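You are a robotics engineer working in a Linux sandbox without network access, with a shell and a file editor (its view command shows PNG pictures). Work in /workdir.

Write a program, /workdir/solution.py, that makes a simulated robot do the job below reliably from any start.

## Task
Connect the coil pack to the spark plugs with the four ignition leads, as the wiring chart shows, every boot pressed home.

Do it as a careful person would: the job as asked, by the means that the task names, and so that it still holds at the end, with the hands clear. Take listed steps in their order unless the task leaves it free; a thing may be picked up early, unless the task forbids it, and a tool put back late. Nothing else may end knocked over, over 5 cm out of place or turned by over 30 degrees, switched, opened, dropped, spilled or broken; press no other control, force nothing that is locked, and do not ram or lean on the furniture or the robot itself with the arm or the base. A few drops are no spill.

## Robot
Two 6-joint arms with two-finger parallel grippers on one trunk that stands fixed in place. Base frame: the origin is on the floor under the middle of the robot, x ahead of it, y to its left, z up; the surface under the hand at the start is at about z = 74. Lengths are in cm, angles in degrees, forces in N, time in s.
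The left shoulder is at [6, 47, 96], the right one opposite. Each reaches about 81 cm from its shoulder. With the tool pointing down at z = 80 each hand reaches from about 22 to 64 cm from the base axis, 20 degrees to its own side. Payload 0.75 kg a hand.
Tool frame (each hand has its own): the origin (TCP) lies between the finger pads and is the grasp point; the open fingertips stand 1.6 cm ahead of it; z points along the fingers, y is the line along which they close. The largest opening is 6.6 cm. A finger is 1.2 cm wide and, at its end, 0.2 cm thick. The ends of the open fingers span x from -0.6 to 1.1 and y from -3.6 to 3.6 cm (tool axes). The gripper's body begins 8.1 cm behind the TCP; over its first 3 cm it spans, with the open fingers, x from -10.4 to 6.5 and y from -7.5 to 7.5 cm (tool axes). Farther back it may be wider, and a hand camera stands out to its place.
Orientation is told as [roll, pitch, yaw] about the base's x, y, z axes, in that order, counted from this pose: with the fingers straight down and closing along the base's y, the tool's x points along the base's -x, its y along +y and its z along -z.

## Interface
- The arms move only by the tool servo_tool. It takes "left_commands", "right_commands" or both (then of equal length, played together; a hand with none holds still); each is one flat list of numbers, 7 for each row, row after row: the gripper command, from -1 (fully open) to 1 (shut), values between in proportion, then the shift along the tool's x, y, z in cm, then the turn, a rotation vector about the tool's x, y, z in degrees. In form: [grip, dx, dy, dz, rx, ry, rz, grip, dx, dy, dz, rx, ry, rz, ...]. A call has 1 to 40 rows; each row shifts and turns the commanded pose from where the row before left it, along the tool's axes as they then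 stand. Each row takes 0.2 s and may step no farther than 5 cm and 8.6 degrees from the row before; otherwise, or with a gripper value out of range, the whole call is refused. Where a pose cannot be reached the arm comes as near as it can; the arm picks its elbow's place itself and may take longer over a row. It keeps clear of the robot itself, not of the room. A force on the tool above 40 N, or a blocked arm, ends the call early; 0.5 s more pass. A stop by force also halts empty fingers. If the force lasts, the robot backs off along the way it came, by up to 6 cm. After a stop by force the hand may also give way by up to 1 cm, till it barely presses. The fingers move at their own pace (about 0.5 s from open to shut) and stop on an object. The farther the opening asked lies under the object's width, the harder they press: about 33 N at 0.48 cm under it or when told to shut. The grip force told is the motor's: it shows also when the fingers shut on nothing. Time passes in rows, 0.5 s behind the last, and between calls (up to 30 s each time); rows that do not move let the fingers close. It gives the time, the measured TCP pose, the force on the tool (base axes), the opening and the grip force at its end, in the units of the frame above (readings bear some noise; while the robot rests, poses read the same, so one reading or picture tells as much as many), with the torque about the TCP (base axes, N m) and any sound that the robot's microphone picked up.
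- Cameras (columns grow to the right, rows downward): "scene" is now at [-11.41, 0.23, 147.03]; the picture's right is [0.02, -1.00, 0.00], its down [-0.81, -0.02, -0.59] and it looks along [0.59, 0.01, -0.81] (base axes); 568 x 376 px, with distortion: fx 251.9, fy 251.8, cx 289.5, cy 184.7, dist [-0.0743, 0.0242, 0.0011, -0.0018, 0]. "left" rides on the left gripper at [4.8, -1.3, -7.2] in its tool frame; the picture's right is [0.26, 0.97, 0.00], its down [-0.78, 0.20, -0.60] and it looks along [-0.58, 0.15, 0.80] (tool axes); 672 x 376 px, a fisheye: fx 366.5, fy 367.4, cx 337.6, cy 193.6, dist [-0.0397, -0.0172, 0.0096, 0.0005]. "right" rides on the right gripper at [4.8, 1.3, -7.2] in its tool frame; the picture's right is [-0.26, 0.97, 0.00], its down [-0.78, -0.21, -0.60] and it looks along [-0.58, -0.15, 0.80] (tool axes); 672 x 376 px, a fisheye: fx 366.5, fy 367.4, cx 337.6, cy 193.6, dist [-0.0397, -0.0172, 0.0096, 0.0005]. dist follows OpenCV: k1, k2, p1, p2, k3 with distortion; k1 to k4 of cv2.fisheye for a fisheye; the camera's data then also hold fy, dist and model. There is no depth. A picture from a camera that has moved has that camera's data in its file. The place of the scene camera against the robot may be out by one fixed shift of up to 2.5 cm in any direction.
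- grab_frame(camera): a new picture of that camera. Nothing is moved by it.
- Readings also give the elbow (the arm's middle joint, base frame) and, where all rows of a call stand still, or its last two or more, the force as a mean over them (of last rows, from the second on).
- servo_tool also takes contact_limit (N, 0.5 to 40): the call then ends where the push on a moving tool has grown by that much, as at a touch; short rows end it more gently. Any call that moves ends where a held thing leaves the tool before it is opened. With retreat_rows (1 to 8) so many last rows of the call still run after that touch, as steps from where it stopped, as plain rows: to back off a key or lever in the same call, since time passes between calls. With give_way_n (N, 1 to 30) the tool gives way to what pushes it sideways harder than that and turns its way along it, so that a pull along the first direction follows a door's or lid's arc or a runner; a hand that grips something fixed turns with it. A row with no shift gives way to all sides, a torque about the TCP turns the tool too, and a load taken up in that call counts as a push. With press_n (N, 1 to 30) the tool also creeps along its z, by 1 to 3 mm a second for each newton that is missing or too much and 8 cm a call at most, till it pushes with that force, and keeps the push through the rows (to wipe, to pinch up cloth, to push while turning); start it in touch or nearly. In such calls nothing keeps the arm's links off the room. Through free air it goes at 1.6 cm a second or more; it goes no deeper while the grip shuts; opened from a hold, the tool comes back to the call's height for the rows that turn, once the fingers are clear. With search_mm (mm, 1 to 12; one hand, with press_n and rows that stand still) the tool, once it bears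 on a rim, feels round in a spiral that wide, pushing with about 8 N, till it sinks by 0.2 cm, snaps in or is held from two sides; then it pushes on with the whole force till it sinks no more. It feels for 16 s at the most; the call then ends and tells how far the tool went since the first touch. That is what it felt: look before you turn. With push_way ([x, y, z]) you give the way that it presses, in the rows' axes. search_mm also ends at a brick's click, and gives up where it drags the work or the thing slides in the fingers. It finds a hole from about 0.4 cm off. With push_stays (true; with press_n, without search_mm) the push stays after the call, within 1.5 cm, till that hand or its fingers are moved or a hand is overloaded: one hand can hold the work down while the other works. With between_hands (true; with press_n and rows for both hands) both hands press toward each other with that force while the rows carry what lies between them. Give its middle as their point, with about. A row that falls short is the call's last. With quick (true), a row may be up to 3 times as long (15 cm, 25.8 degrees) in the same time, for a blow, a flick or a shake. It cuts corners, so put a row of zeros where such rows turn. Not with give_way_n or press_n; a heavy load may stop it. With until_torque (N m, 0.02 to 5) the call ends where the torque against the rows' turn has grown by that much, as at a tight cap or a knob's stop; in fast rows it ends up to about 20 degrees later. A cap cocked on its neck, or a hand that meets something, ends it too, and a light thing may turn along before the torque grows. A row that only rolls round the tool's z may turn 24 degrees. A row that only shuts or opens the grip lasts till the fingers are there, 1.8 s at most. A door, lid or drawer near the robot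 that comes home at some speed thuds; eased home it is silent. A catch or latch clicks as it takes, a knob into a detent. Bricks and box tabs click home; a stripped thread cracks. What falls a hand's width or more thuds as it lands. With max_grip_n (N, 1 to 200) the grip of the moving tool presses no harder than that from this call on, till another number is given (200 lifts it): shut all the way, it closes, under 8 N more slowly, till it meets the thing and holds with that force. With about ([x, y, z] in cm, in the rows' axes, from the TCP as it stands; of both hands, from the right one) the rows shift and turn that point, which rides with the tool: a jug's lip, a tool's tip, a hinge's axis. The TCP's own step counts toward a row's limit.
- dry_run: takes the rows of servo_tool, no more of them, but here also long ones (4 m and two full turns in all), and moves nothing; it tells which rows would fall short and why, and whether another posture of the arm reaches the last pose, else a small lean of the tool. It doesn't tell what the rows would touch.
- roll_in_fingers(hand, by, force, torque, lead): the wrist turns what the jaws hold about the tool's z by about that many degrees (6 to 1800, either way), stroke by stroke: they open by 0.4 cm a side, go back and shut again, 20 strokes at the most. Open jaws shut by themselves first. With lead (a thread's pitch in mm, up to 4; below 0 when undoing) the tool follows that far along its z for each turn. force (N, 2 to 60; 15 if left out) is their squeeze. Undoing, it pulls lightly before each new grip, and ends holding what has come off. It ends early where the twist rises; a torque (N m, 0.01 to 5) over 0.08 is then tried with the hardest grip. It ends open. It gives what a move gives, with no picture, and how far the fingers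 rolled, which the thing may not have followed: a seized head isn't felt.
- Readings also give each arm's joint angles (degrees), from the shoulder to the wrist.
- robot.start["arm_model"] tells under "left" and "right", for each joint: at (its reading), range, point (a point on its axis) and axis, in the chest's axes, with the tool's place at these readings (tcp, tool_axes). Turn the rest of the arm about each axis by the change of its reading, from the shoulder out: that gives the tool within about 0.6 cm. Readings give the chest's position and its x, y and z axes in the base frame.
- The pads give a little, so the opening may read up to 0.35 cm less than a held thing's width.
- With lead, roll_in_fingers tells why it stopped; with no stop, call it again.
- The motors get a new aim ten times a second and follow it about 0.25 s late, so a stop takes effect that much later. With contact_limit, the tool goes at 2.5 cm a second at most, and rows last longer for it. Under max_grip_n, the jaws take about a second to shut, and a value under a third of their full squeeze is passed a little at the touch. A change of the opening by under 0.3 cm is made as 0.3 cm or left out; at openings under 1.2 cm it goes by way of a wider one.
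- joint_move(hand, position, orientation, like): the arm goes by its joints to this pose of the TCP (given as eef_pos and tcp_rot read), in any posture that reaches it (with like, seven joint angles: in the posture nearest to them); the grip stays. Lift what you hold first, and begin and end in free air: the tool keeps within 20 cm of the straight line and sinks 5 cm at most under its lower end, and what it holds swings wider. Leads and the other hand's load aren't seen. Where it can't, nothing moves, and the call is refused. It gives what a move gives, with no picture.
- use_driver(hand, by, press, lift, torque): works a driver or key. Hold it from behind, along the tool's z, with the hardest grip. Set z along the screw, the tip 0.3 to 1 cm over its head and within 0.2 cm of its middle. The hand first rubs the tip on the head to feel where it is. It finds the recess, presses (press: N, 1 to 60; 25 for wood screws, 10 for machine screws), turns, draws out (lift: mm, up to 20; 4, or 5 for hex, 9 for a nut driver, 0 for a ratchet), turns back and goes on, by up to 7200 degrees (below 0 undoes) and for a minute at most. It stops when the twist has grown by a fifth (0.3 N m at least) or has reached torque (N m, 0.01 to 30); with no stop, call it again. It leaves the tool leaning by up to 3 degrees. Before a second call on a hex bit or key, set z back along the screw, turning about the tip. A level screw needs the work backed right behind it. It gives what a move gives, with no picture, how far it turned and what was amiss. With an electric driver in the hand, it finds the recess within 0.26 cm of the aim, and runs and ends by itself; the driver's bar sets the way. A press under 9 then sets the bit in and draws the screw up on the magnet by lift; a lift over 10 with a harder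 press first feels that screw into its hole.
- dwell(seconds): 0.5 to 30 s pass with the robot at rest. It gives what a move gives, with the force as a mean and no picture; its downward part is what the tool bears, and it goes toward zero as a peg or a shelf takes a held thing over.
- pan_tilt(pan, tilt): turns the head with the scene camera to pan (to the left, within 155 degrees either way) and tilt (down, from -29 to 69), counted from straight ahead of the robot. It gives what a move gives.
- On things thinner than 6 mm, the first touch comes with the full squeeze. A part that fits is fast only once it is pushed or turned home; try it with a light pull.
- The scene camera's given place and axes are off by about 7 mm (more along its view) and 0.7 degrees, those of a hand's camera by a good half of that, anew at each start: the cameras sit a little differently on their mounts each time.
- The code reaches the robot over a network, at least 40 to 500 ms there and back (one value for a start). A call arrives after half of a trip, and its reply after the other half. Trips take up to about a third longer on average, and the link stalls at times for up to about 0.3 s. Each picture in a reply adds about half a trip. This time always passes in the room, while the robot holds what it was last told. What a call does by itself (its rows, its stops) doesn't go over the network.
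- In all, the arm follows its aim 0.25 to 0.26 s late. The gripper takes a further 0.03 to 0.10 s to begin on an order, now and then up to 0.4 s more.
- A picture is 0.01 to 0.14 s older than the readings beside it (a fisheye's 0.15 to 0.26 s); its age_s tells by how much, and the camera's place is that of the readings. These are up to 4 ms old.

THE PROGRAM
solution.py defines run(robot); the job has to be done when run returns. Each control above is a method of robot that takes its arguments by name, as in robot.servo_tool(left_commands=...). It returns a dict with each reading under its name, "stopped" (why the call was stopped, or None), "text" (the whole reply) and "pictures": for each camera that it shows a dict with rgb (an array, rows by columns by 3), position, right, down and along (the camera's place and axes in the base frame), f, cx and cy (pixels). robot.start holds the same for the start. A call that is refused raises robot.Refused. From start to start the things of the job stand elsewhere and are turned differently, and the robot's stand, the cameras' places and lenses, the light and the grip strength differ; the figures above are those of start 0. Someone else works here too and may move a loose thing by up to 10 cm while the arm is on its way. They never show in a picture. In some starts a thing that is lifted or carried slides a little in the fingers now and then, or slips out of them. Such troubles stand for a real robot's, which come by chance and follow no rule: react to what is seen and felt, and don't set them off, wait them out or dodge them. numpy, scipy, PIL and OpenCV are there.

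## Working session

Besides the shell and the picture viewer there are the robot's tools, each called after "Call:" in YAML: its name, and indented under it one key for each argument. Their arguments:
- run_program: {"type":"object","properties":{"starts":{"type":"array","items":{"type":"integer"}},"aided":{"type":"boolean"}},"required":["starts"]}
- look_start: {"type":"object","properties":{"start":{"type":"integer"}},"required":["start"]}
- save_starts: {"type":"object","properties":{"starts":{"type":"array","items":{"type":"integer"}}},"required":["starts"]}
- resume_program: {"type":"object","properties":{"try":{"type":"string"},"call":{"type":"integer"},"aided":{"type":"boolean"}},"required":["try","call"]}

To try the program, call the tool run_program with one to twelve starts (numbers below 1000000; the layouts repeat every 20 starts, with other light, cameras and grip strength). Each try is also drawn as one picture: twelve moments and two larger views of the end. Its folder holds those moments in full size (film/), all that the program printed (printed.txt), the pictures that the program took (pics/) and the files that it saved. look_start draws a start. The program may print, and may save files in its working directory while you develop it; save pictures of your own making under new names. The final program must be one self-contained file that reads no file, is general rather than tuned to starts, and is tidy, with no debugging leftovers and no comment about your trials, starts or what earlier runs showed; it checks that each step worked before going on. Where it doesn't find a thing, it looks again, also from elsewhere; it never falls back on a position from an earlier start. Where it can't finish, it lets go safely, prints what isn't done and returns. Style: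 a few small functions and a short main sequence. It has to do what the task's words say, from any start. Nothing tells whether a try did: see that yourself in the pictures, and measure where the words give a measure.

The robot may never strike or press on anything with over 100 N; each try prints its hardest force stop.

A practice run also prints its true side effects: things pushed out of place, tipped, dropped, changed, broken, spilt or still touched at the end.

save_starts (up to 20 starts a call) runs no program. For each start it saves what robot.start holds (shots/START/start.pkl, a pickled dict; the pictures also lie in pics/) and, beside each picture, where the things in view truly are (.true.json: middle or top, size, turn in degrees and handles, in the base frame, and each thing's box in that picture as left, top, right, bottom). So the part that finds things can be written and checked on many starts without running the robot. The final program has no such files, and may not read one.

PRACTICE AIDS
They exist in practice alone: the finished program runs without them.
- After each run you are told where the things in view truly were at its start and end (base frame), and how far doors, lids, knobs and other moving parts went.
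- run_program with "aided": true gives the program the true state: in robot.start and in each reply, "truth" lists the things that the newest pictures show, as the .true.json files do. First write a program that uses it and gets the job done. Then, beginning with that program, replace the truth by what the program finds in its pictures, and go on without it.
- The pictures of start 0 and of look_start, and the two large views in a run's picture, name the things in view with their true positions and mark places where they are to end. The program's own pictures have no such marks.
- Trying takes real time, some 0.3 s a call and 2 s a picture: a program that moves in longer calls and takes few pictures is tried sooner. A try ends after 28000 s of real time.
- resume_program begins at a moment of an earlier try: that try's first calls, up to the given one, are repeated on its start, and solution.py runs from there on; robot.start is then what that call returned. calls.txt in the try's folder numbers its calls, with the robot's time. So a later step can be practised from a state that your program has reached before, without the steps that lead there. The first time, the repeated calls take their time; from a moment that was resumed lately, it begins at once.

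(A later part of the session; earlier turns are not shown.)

```bash
cd /workdir; wc -l src/*.py; cat src/30_arm.py src/40_room.py
```

```text
  198 src/10_geometry.py
  198 src/20_engine.py
  217 src/25_leads.py
  196 src/30_arm.py
  259 src/40_room.py
  210 src/50_hand.py
  212 src/60_job.py
   12 src/90_main.py
 1502 total


# ---------------------------------------------------------------- the arms

FLANGE = np.array([[0.0, 0.0, 1.0], [0.0, 1.0, 0.0], [-1.0, 0.0, 0.0]])
MID_POSTURE = np.array([55.0, 25.0, 80.0, 0.0, 70.0, 20.0])
ERROR_DOUBT = np.r_[1.2, 1.0, 1.2, 3.0, 2.0, 3.0, [0.3] * 6, [0.4] * 3, [0.35] * 3]
SAG = np.array([0.0, -0.6, -0.2, 0.0, 0.0, 0.0])  # the lead that a joint needs against gravity
FRICTION = np.array([0.25, 0.55, 0.45, 0.25, 0.2, 0.3])  # and against its friction
WIDEST = 6.6
HAND_BOXES = np.array([[[-2.3, -7.7, -10], [2.3, 7.7, -7.5]], [[2.3, -2.5, -9.5], [6.5, 2.5, -7.2]],
                       [[-10.4, -3, -13.5], [0, 3, -10]], [[-3.5, -3.5, -22], [3.5, 3.5, -10]]])
HAND_POINTS = np.vstack([grid(*map(np.linspace, low, high, np.int_((high - low) / 3.2) + 2)) for low, high in HAND_BOXES])
FINGER = np.array([[1.6, -0.5, 1.1, 0.25], [0, -0.9, 1.5, 0.9], [-1.5, -1.4, 1.9, 1.6], [-3, -2, 2.4, 2.3],
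                   [-5.3, -2.7, 3.1, 2.8]])  # sections: z, from x, to x, thickness


def finger_sections(z):
    return [np.interp(-z, -FINGER[:, 0], FINGER[:, k]) for k in (1, 2, 3)]


def finger_points(opening):
    """Points along the edges of both fingers, in the tool frame."""
    z = np.array([1.6, 0.8, 0, -1, -2, -3.2, -4.5, -6])
    x0, x1, thick = finger_sections(z)
    return np.vstack([np.column_stack([x, side * (opening / 2 + out * thick), z])
                      for side in (-1, 1) for x in (x0, x1) for out in (0, 1)])


def finger_boxes(opening, slices):
    """Both fingers as stacks of boxes in the tool frame."""
    z = 1.6 - 9.1 * np.linspace(0, 1, slices + 1) ** 1.5
    x0, x1, thick = finger_sections((z[1:] + z[:-1]) / 2)
    inner = np.full(slices, opening / 2)
    return np.vstack([np.transpose([[x0, y0, z[1:]], [x1, y1, z[:-1]]], (2, 0, 1))
                      for y0, y1 in ((inner, inner + thick), (-inner - thick, -inner))])


def hand_boxes(opening):
    """The hand as boxes in the tool frame, with the gap between its fingers filled."""
    one, other = np.split(finger_boxes(opening, 5), 2)
    return np.vstack([HAND_BOXES, np.stack([other[:, 0], one[:, 1]], 1)])


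class Arm:
    """One arm. Its poses and joint angles q are the true ones: readings corrected by the calibration."""

    def __init__(self, robot, side):
        model = robot.start["arm_model"][side]
        points = np.array(model["point"])
        upper = points[3] - points[1]
        self.robot, self.side, self.sign = robot, side, 1 if side == "left" else -1
        self.mirror = np.array([-self.sign, 1, 1, -self.sign, 1, -self.sign])
        self.shoulder = points[1] + robot.start["chest position"]
        self.lengths = norm(upper), norm(points[5] - points[3]), norm(model["tcp"] - points[5])
        self.bend = np.degrees(np.arctan2(norm(upper[:2]), upper[2])) * np.sign(upper[0]) - model["at"][1]
        self.limits = np.delete(model["range"], 2, 0) + np.array([7, -7])
        self.errors = np.zeros(18)  # joint offsets, joint slopes, the camera's turn and shift on its mount
        self.reading, self.opening = robot.start, WIDEST
        self.aim = self.read_pose()
        self.field = View(robot.start["pictures"][side])  # the camera's field of view, in the tool frame
        self.field.T = self.mount = inv(self.aim) @ self.field.T
        self.field.block(np.eye(4), finger_boxes(WIDEST - 0.3, 20))
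        self.trail = None  # the postures since the thing in the fingers was picked up

    def chain(self, q):
        """The elbow, the wrist and the tool's pose."""
        a = np.moveaxis(q * self.mirror, -1, 0)
        base = spin(2, a[0])
        elbow = self.shoulder + (base @ spin(1, a[1] + self.bend - 90))[..., 0] * self.lengths[0]
        fore = base @ spin(1, a[1] + a[2] - 90)
        wrist = elbow + fore[..., 0] * self.lengths[1]
        hand = fore @ spin(0, a[3]) @ spin(1, a[4]) @ spin(0, a[5])
        return elbow, wrist, pose(hand @ FLANGE, wrist + hand[..., 0] * self.lengths[2])

    def tool(self, q):
        return self.chain(q)[2]

    def solve(self, T):
        """The joint angles for a pose, with the elbow up and the wrist bent forward; a stretched arm if too far."""
        upper, fore, hand = self.lengths
        x, y, z = np.moveaxis(apply(T, [0, 0, -hand]) - self.shoulder, -1, 0)
        fold = np.arccos(np.clip((x * x + y * y + z * z - upper ** 2 - fore ** 2) / (2 * upper * fore), -1, 1))
        lean = np.arctan2(np.hypot(x, y), z) - np.arctan2(fore * np.sin(fold), upper + fore * np.cos(fold))
        swing, lean, fold = np.degrees([np.arctan2(y, x), lean, fold])
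        M = transposed(spin(2, swing) @ spin(1, lean + fold - 90)) @ T[..., :3, :3] @ FLANGE.T
        M = np.moveaxis(M, (-2, -1), (0, 1))
        wrist = np.arctan2(M[1, 0], -M[2, 0]), np.arccos(np.clip(M[0, 0], -1, 1)), np.arctan2(M[0, 1], M[0, 2])
        return np.stack([swing, lean - self.bend, fold + self.bend, *np.degrees(wrist)], -1) * self.mirror

    def ease(self, q):
        """How many degrees the joints are from their limits and from a stretched elbow or wrist."""
        inside = np.minimum(q - self.limits[:, 0], self.limits[:, 1] - q).min(-1)
        return np.minimum.reduce([inside, q[..., 2] - 27, q[..., 4] - 12, 150 - q[..., 2]])

    def slip(self, q, errors=None):
        """What the true joint angles have beyond their readings."""
        errors = self.errors if errors is None else errors
        return errors[:6] + errors[6:12] * np.radians(q - MID_POSTURE)

    def camera(self, q_read, errors=None):
        errors = self.errors if errors is None else errors
        return self.tool(q_read + self.slip(q_read, errors)) @ self.mount @ nudge(errors[12:])

    def read(self, name):
        return self.reading[f"{self.side}_{name}"]

    def read_pose(self):
        R = Rotation.from_euler("xyz", self.read("tcp_rot"), degrees=True).as_matrix()
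        return pose(R @ TOOL_DOWN, self.read("eef_pos"))

    @property
    def q(self):
        q = self.solve(self.read_pose())
        return q + self.slip(q)

    @property
    def T(self):
        return self.tool(self.q)

    def relax(self):
        """Sets the commanded pose to where the arm is, which ends any push."""
        self.aim = self.read_pose()
        angles = Rotation.from_matrix(self.aim[:3, :3] @ TOOL_DOWN).as_euler("xyz", degrees=True)
        with suppress(self.robot.Refused):
            self.reading = self.robot.joint_move(hand=self.side, position=self.aim[:3, 3].tolist(),
                                                 orientation=angles.tolist(), like=self.read("joint angles"))

    def send(self, poses, **options):
        """Plays commanded poses, one a row."""
        rows = []
        for B in poses:
            d = gap(self.aim, B)
            n = int(max(1, np.ceil(norm(d[:3]) / 8.4), np.ceil(norm(d[3:]) / 4.8)))
            start = self.aim
            for k in range(1, n + 1):
                step = gap(self.aim, start @ nudge(d * k / n))
                rows.append([1 - 2 * self.opening / WIDEST, *step[3:], *step[:3]])
                self.aim = start @ nudge(d * k / n)
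        for i in range(0, len(rows), 40):
            commands = {self.side + "_commands": np.ravel(rows[i:i + 40]).tolist()}
            self.reading = self.robot.servo_tool(**commands, **options)
            stopped = self.reading["stopped"] or "out of reach" in self.reading["text"] and "out of reach"
            if stopped:
                self.relax()
                raise Trouble(f"the {self.side} arm was stopped ({stopped})")

    def follow(self, path, **options):
        """Runs through true joint angles, leading each joint by what it trails."""
        if self.trail:
            self.trail += list(path)
        lead = SAG + FRICTION * np.tanh(np.diff([self.q, *path], axis=0) / 0.15)
        self.send(self.tool(path - self.slip(path - self.slip(path)) + lead), **options)

    def line(self, T, step=2.0, **options):
        self.follow(self.solve(between(self.T, T, step)), **options)

    def retrace(self):
        """Goes back the way it came since it picked something up."""
        trail, self.trail = np.array(self.trail), None
        self.follow(trail[np.abs(trail - self.q).max(1).argmin()::-1])

    def fingers(self, opening):
        self.opening = opening
        self.send([self.aim] * 2)

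    def correct(self, point, goal, R, fine=0.03):
        """One command that takes a point of the tool frame to the goal, with a lead against the joints' friction."""
        q, read, ordered = self.q, self.solve(self.read_pose()), self.solve(self.aim)
        need = self.solve(pose(R, goal - R @ point)) - q
        need[3:] *= np.abs(need[3:]) > 0.4
        need[:3] = 0
        here = apply(self.tool(q + need), point)
        J = (apply(self.tool(q + need + np.eye(6)[:3]), point) - here).T
        need[:3] = np.linalg.solve(J, goal - here)
        least = SAG + 0.6 * FRICTION * np.sign(need)
        lead = np.where(need > 0, np.maximum(ordered - read, least), np.minimum(ordered - read, least))
        moves = np.abs(need) * np.r_[norm(J, axis=0), 1, 1, 1] > fine
        self.send([self.tool(np.where(moves, read + need + lead, ordered))])

    def settle(self, point, goal, R, within, tries=8):
        """Works a point of the tool frame onto the goal. Returns how far off it stays."""
        for _ in range(tries):
            if norm(goal - apply(self.T, point)) < within:
                break
            self.correct(point, goal, R, within / 2)
        return norm(goal - apply(self.T, point))

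    def press(self, force, rock=np.zeros(3)):
        """Pushes straight down, giving way sideways, and rocks by a rotation vector. Tells whether something snapped."""
        shares = np.r_[0, 0, 0, np.linspace(0, 1, 8), 0.7, 0.3, 0, 0] if rock.any() else np.zeros(6)
        R, p = self.aim[:3, :3], self.aim[:3, 3]
        self.send([pose(turn(share * rock) @ R, p) for share in shares], press_n=force, push_way=(-UP @ R).tolist(),
                  give_way_n=1)
        self.aim = self.read_pose()
        return "snap" in str(self.reading.get("heard"))


# ---------------------------------------------------------------- moving about and looking

ROBOT_BOXES = np.array([[[-40, -65, 0], [17, 65, 82]], [[-2, 39, 0], [14, 55, 100]], [[-2, -55, 0], [14, -39, 100]]])


class Cell:
    """The robot and what it knows of the room."""

    def __init__(self, robot):
        self.robot = robot
        self.arms = [Arm(robot, "left"), Arm(robot, "right")]
        self.random = np.random.default_rng(0)
        self.engine = self.chart = self.wiring = None
        self.sightings = []
        self.fitted = {}  # the leads on the engine, by well
        self.loose = {arm: [] for arm in self.arms}  # the leads that lie about
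        self.home = set()  # the wells and towers whose boots are pressed home
        self.mishaps = []  # the tool poses at which something went wrong
        self.mind()

    def other(self, arm):
        return self.arms[arm is self.arms[0]]

    def hole(self, name):
        return apply(self.engine, {**WELLS, **TOWERS}[name])

    def mind(self, **exceptions):
        """Makes the known leads the obstacles."""
        leads = itertools.chain(self.fitted.values(), *self.loose.values())
        self.obstacles = cKDTree(np.vstack([np.zeros(3)] + [lead.points(**exceptions) for lead in leads]))

    def from_things(self, points):
        """Each point's distance from the engine and the chart; from anywhere these may be, till they are found."""
        if self.engine is None:
            return points[..., 2] - TABLE - 10
        local = apply(inv(self.engine), points)
        if self.chart is None:
            chart = np.maximum(0.85 * (8.5 - local[..., 0]) + 0.4 * local[..., 2], np.abs(local[..., 1]) - 36)
            chart = np.maximum(chart, local[..., 2] - 28)
        else:
            chart = box_distance(apply(inv(self.chart), points), CHART_BOX) - 0.7
        return np.minimum(box_distance(local, ENGINE_BOXES), chart)

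    def from_room(self, points):
        return np.minimum.reduce([self.from_things(points), box_distance(points, ROBOT_BOXES), points[..., 2] - TABLE])

    def from_leads(self, points, reach=4):
        return np.minimum(self.obstacles.query(points, distance_upper_bound=reach)[0], reach) - CABLE_RADIUS

    def from_arm(self, arm, points):
        elbow, wrist, T = arm.chain(arm.q)
        hand = box_distance(apply(inv(T), points), hand_boxes(arm.read("width")))
        share = np.clip(dot(points - elbow, wrist - elbow) / dot(wrist - elbow, wrist - elbow), 0, 1)
        return np.minimum(hand, norm(points - elbow - share * (wrist - elbow), axis=-1) - 4.5)

    def clearances(self, arm, q, opening, load=None):
        """How far the fingers (with their load) and the rest of the hand stay from solid things, and all from leads."""
        elbow, wrist, T = arm.chain(q)
        carried = apply(T, np.zeros((0, 3)) if load is None else load)
        forearm = np.linspace(elbow, wrist, 7, axis=-2) - 4 * UP
        parts = np.hstack([apply(T, finger_points(opening)), carried]), np.hstack([apply(T, HAND_POINTS), forearm])
        solid = [np.minimum(self.from_room(p), self.from_arm(self.other(arm), p) - 2).min(-1) for p in parts]
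        near = self.obstacles.data[cKDTree(apply(T, [0, 0, -8])).query(self.obstacles.data)[0] < 15]
        hand = box_distance(apply(inv(T), near), hand_boxes(opening)).min(-1, initial=4) - CABLE_RADIUS
        return np.stack([*solid, np.minimum(hand, self.from_leads(np.hstack([carried, forearm])).min(-1))], -1)

    def route(self, arm, goal, load=None, strain=None):
        """A way to the goal in joint space, bent to keep clear of things; None if there is none."""
        start, wanted = arm.q, np.array([2.5, 3.0, 2.0])
        least = np.minimum(self.clearances(arm, np.array([start, goal]), arm.opening, load).min(0), wanted)

        def way(bends, steps):
            t = np.linspace(0, 1, steps + 1)[:, None]
            bend = (bends[..., None, :6] * (1 - t) + bends[..., None, 6:] * t) * np.abs(np.sin(np.pi * t)) ** 0.8
            return start + (goal - start) * t + bend

        def judge(q):
            clear = self.clearances(arm, q.reshape(-1, 6), arm.opening, load).reshape(*q.shape[:-1], 3)
            T = arm.tool(q)
            faults = short(clear, wanted) ** 2 @ [2, 2, 1] + 0.3 * short(arm.ease(q), 3) ** 2 + (strain(T) if strain else 0)
            lengths = norm(np.diff(T[..., :3, 3], axis=-2), axis=-1) + 0.1 * norm(np.diff(q, axis=-2), axis=-1)
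            return ((0.3 + faults[..., 1:] + faults[..., :-1]) * lengths).sum(-1), clear.min(-2), arm.ease(q).min(-1)

        best, spread = np.zeros(12), np.tile([18, 16, 26, 15, 18, 15], 2)
        _, clear, ease = judge(way(best, 24))
        if (clear < least - 0.1).any() or ease < 0 or strain:
            for count in (120, 60, 50, 40, 40, 40):
                bends = best + spread * np.vstack([np.zeros(12), self.random.normal(size=(count, 12))])
                elite = bends[np.argsort(judge(way(bends, 14))[0])[:8]]
                best, spread = elite[0], 0.35 * spread + 0.5 * elite.std(0)
            _, clear, ease = judge(way(best, 30))
        if (clear[:2] < np.minimum(least[:2], 1.2) - 0.4).any() or ease < min(-4, arm.ease(start) - 1):
            return None
        fine = way(best, 200)
        effort = np.maximum(norm(np.diff(arm.tool(fine)[:, :3, 3], axis=0), axis=-1) / 3.5,
                            np.abs(np.diff(fine, axis=0)).max(-1) / 7).cumsum() * (1 if load is None else 1.5)
        shares = (1 - np.cos(np.linspace(0, np.pi, int(1.25 * effort[-1]) + 3)[1:])) / 2
        return fine[1:][np.searchsorted(effort / effort[-1], shares)]

    def travel(self, arm, goal, **options):
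        path = self.route(arm, goal, **options)
        if path is None:
            raise Trouble(f"the {arm.side} arm finds no way to {arm.tool(goal)[:3, 3].round()}")
        arm.follow(path)

    def resting(self, arm):
        return arm.solve(pose(spin(2, -20 * arm.sign) @ TOOL_DOWN, [29, 40 * arm.sign, 104]))

    def rest(self, arm):
        if np.abs(arm.q - self.resting(arm)).max() > 6:
            self.travel(arm, self.resting(arm))
        arm.opening = WIDEST

    def snapshot(self, arm):
        """A picture from a hand at rest, placed by the arm's joints."""
        arm.send([arm.aim])
        view = View(self.robot.grab_frame(camera=arm.side)["pictures"][arm.side])
        view.q_read = arm.solve(view.T @ inv(arm.mount))
        view.T = arm.camera(view.q_read)
        view.block(arm.T, finger_boxes(arm.read("width") + 0.2 * (arm.opening == 0), 20))
        return view

    def look(self, arm, anchor=True):
        """A picture from a hand that knows what is hidden in it; placed by the engine's marks where these show."""
        view, other = self.snapshot(arm), self.other(arm)
        view.block(other.T, np.vstack([HAND_BOXES, finger_boxes(other.read("width"), 12)]))
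        view.block(self.engine, ENGINE_BOXES)
        if self.chart is not None:
            view.block(self.chart, CHART_BOX)
        if anchor:
            register(view, self.engine, rough=False)
        return view

    def aimed(self, arm, target, azimuth, elevation, roll, distance):
        """The joint angles that point the hand's camera at a target."""
        R = spin(2, azimuth) @ spin(1, elevation)
        eye = target - R[..., 0] * np.expand_dims(distance, -1)
        R = R @ spin(0, roll) @ FLANGE @ spin(2, 90 + 15 * arm.sign) @ spin(0, -8)
        return arm.solve(pose(R, eye) @ inv(arm.mount @ nudge(arm.errors[12:])))

    def safe_to_look(self, arm, q):
        q = q[arm.ease(q) > 3]
        return q[(self.clearances(arm, q, WIDEST) > [4.5, 4.5, 3]).all(-1)] if len(q) else q

    def go_to_first(self, arm, postures):
        """Moves the open hand to the first of the postures that it finds a way to."""
        arm.opening = WIDEST
        path = next((p for p in (self.route(arm, q) for q in postures[:4]) if p is not None), None)
        if path is not None:
            arm.follow(path)
        return path is not None

    def viewpoints(self, arm, targets, distance, lowest):
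        """Postures to look from, and what each would tell about the places of the targets."""
        n, draw = 1500, self.random.uniform
        aims = targets.mean(0) + (self.random.choice(targets, n) - targets.mean(0)) * draw(0, 0.6, (n, 1))
        q = self.aimed(arm, aims + draw(-0.12, 0.12, (n, 3)) * distance, draw(-150, 60, n) * arm.sign,
                       draw(lowest, 88, n), draw(-50, 50, n), distance * draw(1, 1.35, n))
        q = self.safe_to_look(arm, q)[:220]
        T = arm.tool(q)
        pixels, _, seen = arm.field.sight(apply(inv(T), targets))
        seen &= (np.abs(pixels / arm.field.size - 0.5) < 0.46).all(-1)
        eyes = apply(T, arm.mount[:3, 3])[:, None]
        rays = (targets[:, None] + unit(eyes - targets)[:, :, None] * np.arange(1.6, 18, 1.1)[:, None])[seen]
        clear = np.minimum(self.from_things(rays), self.from_arm(self.other(arm), rays)).min(-1) > 0
        weights = seen * 1.0
        weights[seen] = clear * np.where(self.from_leads(rays, 1.2).min(-1) > 0.45, 1, 0.1)
        return q, knowledge(eyes, targets, weights)

    def watch(self, arms, targets, count, distance, lowest, earlier=()):
        """Takes that many more pictures, each from where it tells most about the places of the targets."""
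        views = list(earlier)
        for _ in range(count):
            known = 0.05 * np.eye(3) + sum(knowledge(view.eye, targets, view.sight(targets)[2]) for view in views)
            choices = []
            for arm in arms:
                q, news = self.viewpoints(arm, targets, distance, lowest)
                gain = np.linalg.slogdet(known + news)[1].mean(-1) - 0.002 * np.abs(q - arm.q).max(-1)
                choices.append((gain.max(initial=-99), arm, q[np.argsort(-gain)]))
            for _, arm, q in sorted(choices, key=lambda choice: -choice[0]):
                if self.go_to_first(arm, q):
                    views.append(self.look(arm))
                    break
        return views

    def calibrate(self, arm):
        """Takes a picture of the engine, and fits the engine's pose and both arms' errors to all such pictures."""
        view = self.snapshot(arm)
        covariance = register(view, self.engine, rough=True)
        if covariance is None:
            return
        weight = np.linalg.cholesky(inv(covariance + np.diag([0.1] * 3 + [0.05] * 3) ** 2)).T
        self.sightings.append((arm, view.q_read, inv(self.engine) @ view.T, weight))

        def unpack(x):
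            return pose(spin(2, x[0]), [x[1], x[2], TABLE]), dict(zip(self.arms, x[3:].reshape(2, -1)))

        def misfit(x):
            E, errors = unpack(x)
            seen = [W @ gap(E @ local, a.camera(q, errors[a])) for a, q, local, W in self.sightings]
            return np.r_[np.ravel(seen), x[3:] / np.tile(ERROR_DOUBT, 2)]

        x = np.r_[turn_of(self.engine[:3, :3])[2], self.engine[:2, 3], self.arms[0].errors, self.arms[1].errors]
        self.engine, errors = unpack(least_squares(misfit, x, loss="soft_l1", f_scale=2, max_nfev=8, x_scale="jac").x)
        for a in self.arms:
            a.errors = errors[a]


def knowledge(eye, targets, weights):
    """What a look from the eye tells about each target's place: much across the line of sight, nothing along it."""
    ray = unit(targets - eye)[..., None]
    return (np.eye(3) - ray * transposed(ray)) * (weights * (30 / norm(targets - eye, axis=-1)) ** 2)[..., None, None]


def find_engine(cell):
    """Clears the head's view and finds the engine roughly."""
    for arm in cell.arms:
        arm.relax()
        arm.line(arm.tool(cell.resting(arm)), step=3)
    for tilt in (52, 45, 60):
        cell.robot.pan_tilt(pan=0, tilt=tilt)
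        cell.engine = spot_engine(View(cell.robot.grab_frame(camera="scene")["pictures"]["scene"]))
        if cell.engine is not None:
            return
    raise Trouble("the engine is not in sight")


def calibrate_arms(cell):
    """Lets each hand look at the engine from many sides, which tells how far its readings are off."""
    changes = grid((0, -12, 12, -25, 25), (0, -10, 10, -20), (0, -25, 25), (0, 4, 8))
    changes = changes[np.argsort(norm(changes / [12, 10, 25, 4], axis=-1))]
    for arm in cell.arms:
        for wish in ((25, 55, 0), (55, 35, 0), (60, 65, 70), (90, 60, 30), (-10, 40, 0), (0, 70, -60), (30, 28, -30)):
            angles = (np.r_[wish, 28] + changes) * [-arm.sign, 1, -arm.sign, 1]
            if cell.go_to_first(arm, cell.safe_to_look(arm, cell.aimed(arm, apply(cell.engine, [-7, 0, 5]), *angles.T))):
                cell.calibrate(arm)
        cell.rest(arm)
        if sum(sighting[0] is arm for sighting in cell.sightings) < 4:
            raise Trouble(f"the {arm.side} hand's camera does not find the engine")


def find_wiring(cell):
    """Reads from the chart which tower belongs to each well."""
    place, views = np.r_[apply(cell.engine, [12, 0, 0])[:2], 0], []
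    angles = grid(np.arange(-40, 41, 10), (25, 33, 41), (-25, 0, 25), (34, 38, 42))
    angles = angles[np.argsort(norm((angles - [0, 30, 0, 38]) / [15, 10, 15, 6], axis=-1))]
    for arm, aside in zip(itertools.cycle(cell.arms), (0, 0, -7, 7, 9, -9, -18, 18)):
        target = apply(chart_pose(place), [0, aside - 2, 17])
        if cell.go_to_first(arm, cell.safe_to_look(arm, cell.aimed(arm, target, *angles.T))):
            views.append(cell.look(arm))
            cell.rest(arm)
            place, count = locate_chart(views, place)
            cell.wiring = count >= 7 and len(views) > 1 and read_chart(views, chart_pose(place))
            if cell.wiring:
                cell.chart = chart_pose(place)
                return
    raise Trouble("the wiring chart cannot be read")
```

```bash
cd /workdir; cat src/50_hand.py src/60_job.py src/90_main.py
```

```text
# ---------------------------------------------------------------- taking, carrying and plugging in a boot

def pinched(kind, tilt, depth):
    """A boot in the tool frame, held that deep with the fingers tilted toward its tip."""
    way = spin(1, -tilt)[:, 0]
    return Boot(kind, np.array([0.35, 0, depth]) + kind.grip * way, way)


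def placements(held, tip, way, step=5):
    """All the tool poses that give the held boot this tip and way."""
    def frame(axis):
        across = np.linalg.svd(axis[None])[2][1]
        return np.column_stack([axis, across, np.cross(axis, across)])

    R = frame(way) @ spin(0, np.arange(0, 360, step)) @ frame(held.way).T
    return pose(R, tip - R @ held.tip)


def backed(T, by):
    return T @ pose(np.eye(3), [0, 0, -by])


def lead_in(T):
    """The pose from which a hand comes in to hover at the pose T."""
    return shifted(T, 1.5 * UP - 6 * unit(T[..., :3, 2] * [1, 1, 0]))


def awkwardness(cell, arm, stages):
    """A cost for each of the candidates that pass through these stages (poses, opening); infinite if one cannot."""
    postures = [arm.solve(T) for T, _ in stages]
    ease = np.min([arm.ease(q) for q in postures], 0)
    cost, able = np.full(len(ease), np.inf), ease > 0
    if not able.any():
        return cost
    clear = np.min([cell.clearances(arm, q[able], opening) for q, (_, opening) in zip(postures, stages)], 0)
    faults = short(clear, [0.05, 1.6, 1.0]) ** 2 @ [30, 2, 3] + short(ease[able], 13) ** 2 / 30
    for mishap in cell.mishaps:
        off = inv(mishap) @ stages[0][0][able]
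        faults += 4 * (norm(off[:, :3, 3], axis=-1) < 9) * np.exp(-(norm(turn_of(off[:, :3, :3]), axis=-1) / 18) ** 2)
    cost[able] = np.where((clear > [-0.15, 0.5, -1]).all(-1), faults + 30 * short(clear[:, 2], 0.1), np.inf)
    return cost


def berth(cell, arm, held, hole, hanging=None):
    """The best tool pose with the held boot home in the hole, and its cost. What hangs beside it must find a footing."""
    T = placements(held, hole - held.kind.depth * UP, -UP)
    shut, loose = 2 * held.kind.radius, 2 * held.kind.radius + 0.9
    hover = shifted(T, (held.kind.depth + 2.5) * UP)
    cost = awkwardness(cell, arm, [(T, loose), (backed(T, 6), loose), (hover, shut), (lead_in(hover), shut)])
    if hanging is not None:
        foot = apply(inv(cell.engine) @ T, hanging)[:, :2]
        from_wells = np.min([norm(foot - well[:2], axis=-1) for well in WELLS.values()], 0)
        crowded = short(cell.from_leads(apply(T, hanging) + 4 * UP, 7), 5.5)
        cost += np.minimum((short([4, 12.5], np.abs(foot)) ** 2).sum(-1) + short(from_wells, 3) ** 2 + crowded ** 2, 10)
    return T[cost.argmin()], cost.min()


def approach(T, boot):
    """The way from a grasp back to where the hand comes from."""
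    z = T[..., :3, 2]
    return unit(0.6 * UP - unit(z - boot.way * dot(z, boot.way)))


@dataclass(eq=False)
class Grasp:
    arm: Arm
    boot: Boot
    T: np.ndarray
    held: Boot
    cost: float


def plan_grasp(cell, arm, boot, hole, extra):
    """The grasp of a boot that best suits both its place and the hole."""
    kind, best = boot.kind, Grasp(arm, boot, None, None, np.inf)
    for tilt, depth in itertools.product(kind.tilts, (0.7, 1.2)):
        held = pinched(kind, tilt, depth)
        T = placements(held, boot.tip, boot.way)
        back = approach(T, boot)
        cell.mind(aimed_at=boot)
        cost = awkwardness(cell, arm, [(shifted(T, k * back), 2 * kind.radius + 1.4) for k in (0, 1.5, 3.5, 6)])
        cost += extra + 0.02 * abs(tilt - kind.tilts[0]) + 3 * (depth - 0.7) + 3 * T[:, 2, 1] ** 2
        if cost.min() < best.cost:
            T = T[cost.argmin()]
            cell.mind(carried=boot)
            total = cost.min() + berth(cell, arm, held, hole)[1]
            best = min(best, Grasp(arm, boot, T, held, total), key=lambda grasp: grasp.cost)
    cell.mind()
    return best


def look_again(cell, arm, boot):
    """The boot as the hand finds it from close by, or None if it is not where it was."""
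    view = cell.look(arm, anchor=False)
    ray = unit(boot.middle - view.eye)

    def prior(tips, ways):
        return -0.3 * ((tips - boot.kind.grip * ways - boot.middle) @ ray) ** 2 - 8 * ((ways - boot.way) @ ray) ** 2

    found = fit_boot([view, view], boot, 0.35, 5, prior)
    return found if found.score > 0.4 and norm(found.middle - boot.middle) < 1.2 else None


def take(cell, grasp):
    """Closes the fingers on the boot."""
    arm, boot, kind = grasp.arm, grasp.boot, grasp.boot.kind
    back = approach(grasp.T, boot)
    arm.opening = 2 * kind.radius + 1.4
    cell.rest(cell.other(arm))
    cell.travel(arm, arm.solve(shifted(grasp.T, 6 * back)))
    found = look_again(cell, arm, boot)
    if found is None:
        raise Trouble(f"the {kind.name} boot is no longer where it was")
    shift = found.middle - boot.middle
    T = shifted(grasp.T, shift - UP * min(shift[2], 0) * (abs(boot.way[2]) < 0.5))
    arm.line(shifted(T, 2.5 * back), step=1.5)
    arm.settle(np.zeros(3), T[:3, 3] + 2.2 * back, T[:3, :3], 0.4)
    arm.line(shifted(T, 0.5 * back), step=0.8)
    arm.settle(np.zeros(3), T[:3, 3], T[:3, :3], 0.13)
    arm.fingers(0)
    check_grip(arm, kind)
    arm.trail = [arm.q]


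def check_grip(arm, kind):
    if not 1.05 * kind.radius < arm.read("width") < 2 * kind.radius + 0.3:
        raise Trouble(f"the {arm.side} hand does not hold the {kind.name} boot properly")


def let_go(cell, arm, opening):
    """Opens the fingers and draws the hand back."""
    arm.relax()
    arm.fingers(opening)
    arm.trail = None
    T = arm.T
    ways = unit(-T[:3, 2] + np.outer([0.15, 0.6, 2], UP))
    paths = [arm.solve(shifted(T, np.outer(np.arange(1, 8, 1.3), way))) for way in ways]
    arm.follow(max(paths, key=lambda q: min(arm.ease(q).min(), -2) + min(cell.clearances(arm, q[2:], opening)[:, :2].min(), 0.5)))


def carry(cell, arm, held, hole, load, hanging=None, strain=None):
    """Brings the held boot upright over the hole, fingers first."""
    T, cost = berth(cell, arm, held, hole, hanging)
    if np.isinf(cost):
        raise Trouble(f"the {arm.side} hand has no room to plug in the {held.kind.name} boot")
    T = shifted(T, (held.kind.depth + 2.5) * UP)
    cell.travel(arm, arm.solve(lead_in(T)), load=load, strain=strain)
    arm.line(T, step=1.2)
    check_grip(arm, held.kind)


def measure(cell, arm, held, hole):
    """The boot's pose in the fingers, as seen by this hand and from two sides by the other."""
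    guess, y = held.moved(arm.T), arm.T[:3, 1]
    guess.squash = np.eye(3) - np.outer(y, y) * short(arm.read("width") / (2 * held.kind.radius - 0.15), 1)
    targets = np.vstack([guess.at(np.linspace(0, held.kind.depth + 0.3, 4)), hole + 0.5 * UP])
    views = cell.watch([cell.other(arm)], targets, 2, 21, 12, [cell.look(arm)])
    found = max((fit_boot(views, guess, *doubt) for doubt in ((0.15, 3), (0.5, 12))), key=lambda boot: boot.score)
    return found.moved(inv(arm.T))


def lean(arm, held):
    """The rotation vector that stands the held boot on its tip."""
    return np.degrees(np.cross(arm.T[:3, :3] @ held.way, -UP))


def enter(arm, held, hole):
    """Lowers the tip into the hole in small steps. Tells whether it went in."""
    R, stalls = turn(lean(arm, held)) @ arm.T[:3, :3], 0
    arm.settle(held.tip, hole + 0.35 * UP, R, 0.08)
    for _ in range(14):
        off = apply(arm.T, held.tip) - hole
        step = 0.45 if off[2] < -0.4 else 0.22 if norm(off[:2]) < 0.1 or off[2] < -0.2 else 0
        arm.correct(held.tip, hole + (off[2] - step) * UP, R)
        depth = -(apply(arm.T, held.tip) - hole)[2]
        stalls = stalls + 1 if step and depth + off[2] < 0.06 and depth > -0.2 else 0
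        if stalls == 2 or depth > min(0.55 * held.kind.depth, 1.6):
            break
    arm.press(7)
    return (hole - apply(arm.T, held.tip))[2] > 0.45


def press_home(arm, held, hole):
    """Presses harder and harder till the boot snaps in. The wrist yields and would jam it, so it rocks back upright."""
    for force in (14, 20, 25, 30, 30, 30):
        if arm.press(force, 1.5 * lean(arm, held)):
            return
    if (hole - apply(arm.T, held.tip))[2] < held.kind.depth - 0.1:
        raise Trouble(f"the {held.kind.name} boot does not snap in")


def plug_in(cell, arm, held, hole):
    """Lines up the held boot, which hovers over the hole, and presses it home."""
    for _ in range(5):
        found = measure(cell, arm, held, hole)
        if found.score < 0.3:
            continue
        surprise, held = norm(found.tip - held.tip) + 8 * norm(found.way - held.way), found
        R = turn(lean(arm, held)) @ arm.T[:3, :3]
        arm.line(pose(R, hole + 1.3 * UP - R @ held.tip), step=0.8)
        check_grip(arm, held.kind)
        if surprise > 1.1:
            continue
        if enter(arm, held, hole):
            return press_home(arm, held, hole)
        arm.relax()
        arm.line(shifted(arm.T, 2 * UP), step=0.8)
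    raise Trouble(f"the {held.kind.name} boot does not go into its hole")


# ---------------------------------------------------------------- the job

ORDER = "2314"  # the hands come from the sides, so the inner wells go first


def survey(cell, arm):
    """Finds the loose leads on this arm's side of the table."""
    area = grid(np.linspace(20, 62, 7), np.linspace(15, 55, 7) * arm.sign, [TABLE + 0.5])
    area = area[cell.from_things(area) > 0]
    low, high = area.min(0) - [10, 10, 0.5], area.max(0) + [10, 10, 4]
    views = cell.watch([arm], area, 3, 33, 45)
    cloud = blue_cloud(views, low, high)
    if len(cloud) > 10:
        spots = cloud[best_apart(cloud, cloud[:, 0], 2.5, 40)]
        spots = np.vstack([spots, spots + 8 * unit(spots - cloud.mean(0)) * [1, 1, 0]])
        views = cell.watch([arm], spots[cell.from_things(spots) > 0], 3, 26, 35, views)
    cloud = blue_cloud(views, low, high)
    greys = find_boots(views, GREY, cloud)
    cell.loose[arm] = [trace(views, black, greys) for black in find_boots(views, BLACK, cloud, 0.55)]
    cell.mind()
    return cell.loose[arm]


def pinned(lead, others):
    """Whether another lead lies across this one."""
    for other in others:
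        apart = other.course()[:, None] - lead.course()
        if other is not lead and ((norm(apart[..., :2], axis=-1) < 0.3) & (apart[..., 2] > -0.1)).any():
            return True
    return False


def best_grasp(cell, arms, boots, hole):
    """The best grasp of any of the boots, which come with an extra cost each."""
    options = [plan_grasp(cell, arm, boot, hole, extra) for arm in arms for boot, extra in boots]
    options = [grasp for grasp in options if np.isfinite(grasp.cost)]
    if not options:
        raise Trouble("no boot can be taken")
    return min(options, key=lambda grasp: grasp.cost)


def fit_black(cell, well):
    """Fetches a loose lead and plugs its black boot into the well."""
    hole, arm = cell.hole(well), cell.arms[int(WELLS[well][1] < 0)]
    cell.rest(cell.other(arm))
    leads = survey(cell, arm)
    grasp = best_grasp(cell, [arm], [(lead.black, 50 * pinned(lead, leads)) for lead in leads], hole)
    lead = next(lead for lead in leads if lead.black is grasp.boot)
    take(cell, grasp)
    leads.remove(lead)
    cell.mind()
    load = lead.moved(inv(grasp.T))
    lifts = [shifted(arm.T, 15 * UP + k * unit((arm.shoulder - arm.T[:3, 3]) * [1, 1, 0])) for k in (0, 4, 8)]
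    arm.line(max(lifts, key=lambda T: min(arm.ease(arm.solve(T)), 2)), step=1.5)
    check_grip(arm, BLACK)
    carry(cell, arm, grasp.held, hole, load.points()[::2], load.grey and load.grey.tip)
    lead = cell.fitted[well] = load.moved(arm.T)
    cell.mind(aimed_at=lead.black)
    plug_in(cell, arm, grasp.held, hole)
    cell.home.add(well)
    let_go(cell, arm, 2 * BLACK.radius + 0.9)


def arch(black, grey):
    """The likely course of a cable between two upright boots."""
    t = np.linspace(0, 1, CABLE_LENGTH)[:, None]
    a, b = black.at(BLACK.length), grey.at(GREY.length)
    return a + (b - a) * t * t * (3 - 2 * t) + UP * 2 * t * (1 - t) * np.sqrt(max(31 ** 2 - norm(b - a) ** 2, 0))


def fit_grey(cell, lead, tower):
    """Takes the grey boot of a lead that sits in its well and plugs it into the tower."""
    hole = cell.hole(tower)
    grasp = best_grasp(cell, cell.arms, [(lead.grey, 0)], hole)
    arm, load = grasp.arm, np.vstack([grasp.held.points()[::2], grasp.held.at(np.arange(6.0, 10))])

    def strain(T):
        return short(23, norm(apply(T, load[-1]) - lead.black.at(BLACK.length + 3), axis=-1)) ** 2

    take(cell, grasp)
    cell.mind(carried=lead.grey)
    arm.line(shifted(arm.T, 2.5 * UP), step=0.8)
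    carry(cell, arm, grasp.held, hole, load, strain=strain)
    lead.grey = grasp.held.moved(arm.T)
    lead.cable = arch(lead.black, lead.grey)
    cell.mind(aimed_at=lead.grey)
    plug_in(cell, arm, grasp.held, hole)
    cell.home.add(tower)
    let_go(cell, arm, 2 * GREY.radius + 0.9)


def press_again(cell, boot, name):
    """Presses home a boot that stands in its hole."""
    grasp = best_grasp(cell, cell.arms, [(boot, 0)], cell.hole(name))
    take(cell, grasp)
    press_home(grasp.arm, grasp.held, cell.hole(name))
    cell.home.add(name)
    let_go(cell, grasp.arm, 2 * boot.kind.radius + 0.9)


def in_hole(views, kind, hole):
    """The pose of a boot standing in this hole that best fits the views."""
    def prior(tips, _):
        return -2 * (norm((tips - hole)[:, :2], axis=-1) ** 2 + short(tips[:, 2] - hole[2], -kind.depth - 0.2) ** 2)

    guesses = [Boot(kind, hole - share * kind.depth * UP, -UP) for share in (1, 0.6, 0.3)]
    return max((fit_boot(views, guess, 0.2, 3, prior) for guess in guesses), key=lambda boot: boot.score)


def check_hole(cell, views, kind, name):
    """The boot that stands in this hole, if any, and notes whether it is home. In doubt it looks from nearer."""
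    hole = cell.hole(name)
    boot = in_hole(views, kind, hole)
    if boot.score < 0.33 or boot.tip[2] > hole[2] - kind.depth + 0.25:
        boot = in_hole(cell.watch(cell.arms, hole + np.outer([1, 2, 3], UP), 3, 19, 15), kind, hole)
    missing = boot.tip[2] - hole[2] + kind.depth
    present = boot.score > 0.25 and missing < kind.depth
    cell.home.add(name) if present and missing < (0.4 if name in cell.home else 0.2) else cell.home.discard(name)
    return boot if present else None


def loose_end(cell, views, lead):
    """The grey boot in which the lead's cable ends, from a closer look."""
    way = unit(lead.cable[-1] - lead.cable[-3])
    targets = lead.cable[-1] + np.outer(np.arange(-1, 5), way)
    views = views + cell.watch(cell.arms, targets, 2, 19, 15)
    guesses = [Boot(GREY, lead.cable[-1] + (GREY.length + on) * way, way) for on in (-1, 0, 1)]
    grey = max((fit_boot(views, guess, 0.4, 8) for guess in guesses), key=lambda boot: boot.score)
    return grey if grey.score > 0.3 else None


def inspect(cell):
    """Looks over the leads on the engine: how they run, and which of their boots are home."""
    if not cell.fitted:
        return
    cell.mind()
    targets = np.vstack([lead.course()[30::20] for lead in cell.fitted.values()])
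    views = cell.watch(cell.arms, targets[cell.from_things(targets) > 0], 4, 26, 20)
    for well, lead in list(cell.fitted.items()):
        black, tower = check_hole(cell, views, BLACK, well), cell.wiring[well]
        if black is None:
            del cell.fitted[well]
            continue
        expected = lead.grey and norm(lead.grey.tip - cell.hole(tower)) < 4
        grey = check_hole(cell, views, GREY, tower) if expected else None
        lead = cell.fitted[well] = trace(views, black, [grey] if grey else [])
        cell.mind()
        lead.grey = grey or loose_end(cell, views, lead)
    cell.mind()
    for arm in cell.arms:
        cell.rest(arm)


def advance(cell, well, tower):
    """Takes the next step toward a lead from this well to this tower."""
    lead = cell.fitted.get(well)
    if lead is None:
        fit_black(cell, well)
    elif well not in cell.home:
        press_again(cell, lead.black, well)
    elif lead.grey is None:
        raise Trouble("the short grey boot is not in sight")
    elif norm(lead.grey.tip - cell.hole(tower) + 0.8 * UP) < 0.8:
        press_again(cell, lead.grey, tower)
    else:
        fit_grey(cell, lead, tower)


def withdraw(cell):
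    """Puts back whatever the hands hold, lets go and brings them to rest."""
    for arm in sorted(cell.arms, key=lambda arm: arm.trail is not None):
        with suppress(Trouble):
            arm.relax()
            if arm.trail and arm.read("width") > 0.3:
                arm.retrace()
        with suppress(Trouble):
            if arm.opening < WIDEST:
                let_go(cell, arm, max(arm.opening, arm.read("width") + 1.5))
        for _ in range(3):
            with suppress(Trouble):
                cell.rest(arm)
                break
            with suppress(Trouble):
                arm.line(shifted(arm.T, 3 * unit(unit(arm.shoulder - arm.T[:3, 3]) + UP)))


def attempt(cell, step, *arguments):
    """Tries a step. Tells whether it worked; if not, the hands are drawn back."""
    try:
        step(cell, *arguments)
        return True
    except Trouble as trouble:
        print("Setback:", trouble)
        cell.mishaps += [arm.T for arm in cell.arms if arm.opening < WIDEST]
        withdraw(cell)
        return False


def undone(cell):
    return [well for well in ORDER if not {well, cell.wiring[well]} <= cell.home]


def connect(cell):
    """Works at one well after the other, looking after each step. A well that gives trouble waits till later."""
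    steps = dict.fromkeys(ORDER, 0)
    while undone(cell) and sum(steps.values()) < 30:
        well = min(undone(cell), key=lambda well: steps[well] // 7)
        steps[well] += 1
        attempt(cell, advance, well, cell.wiring[well])
        attempt(cell, inspect) or attempt(cell, inspect)


def run(robot):
    cell = Cell(robot)
    for step in (find_engine, calibrate_arms, find_wiring):
        if not any(attempt(cell, step) for _ in range(3)):
            print("Not done: no lead is connected.")
            return
    connect(cell)
    withdraw(cell)
    for well in undone(cell):
        print(f"Not done: the lead from tower {cell.wiring[well]} to plug {well}.")
```

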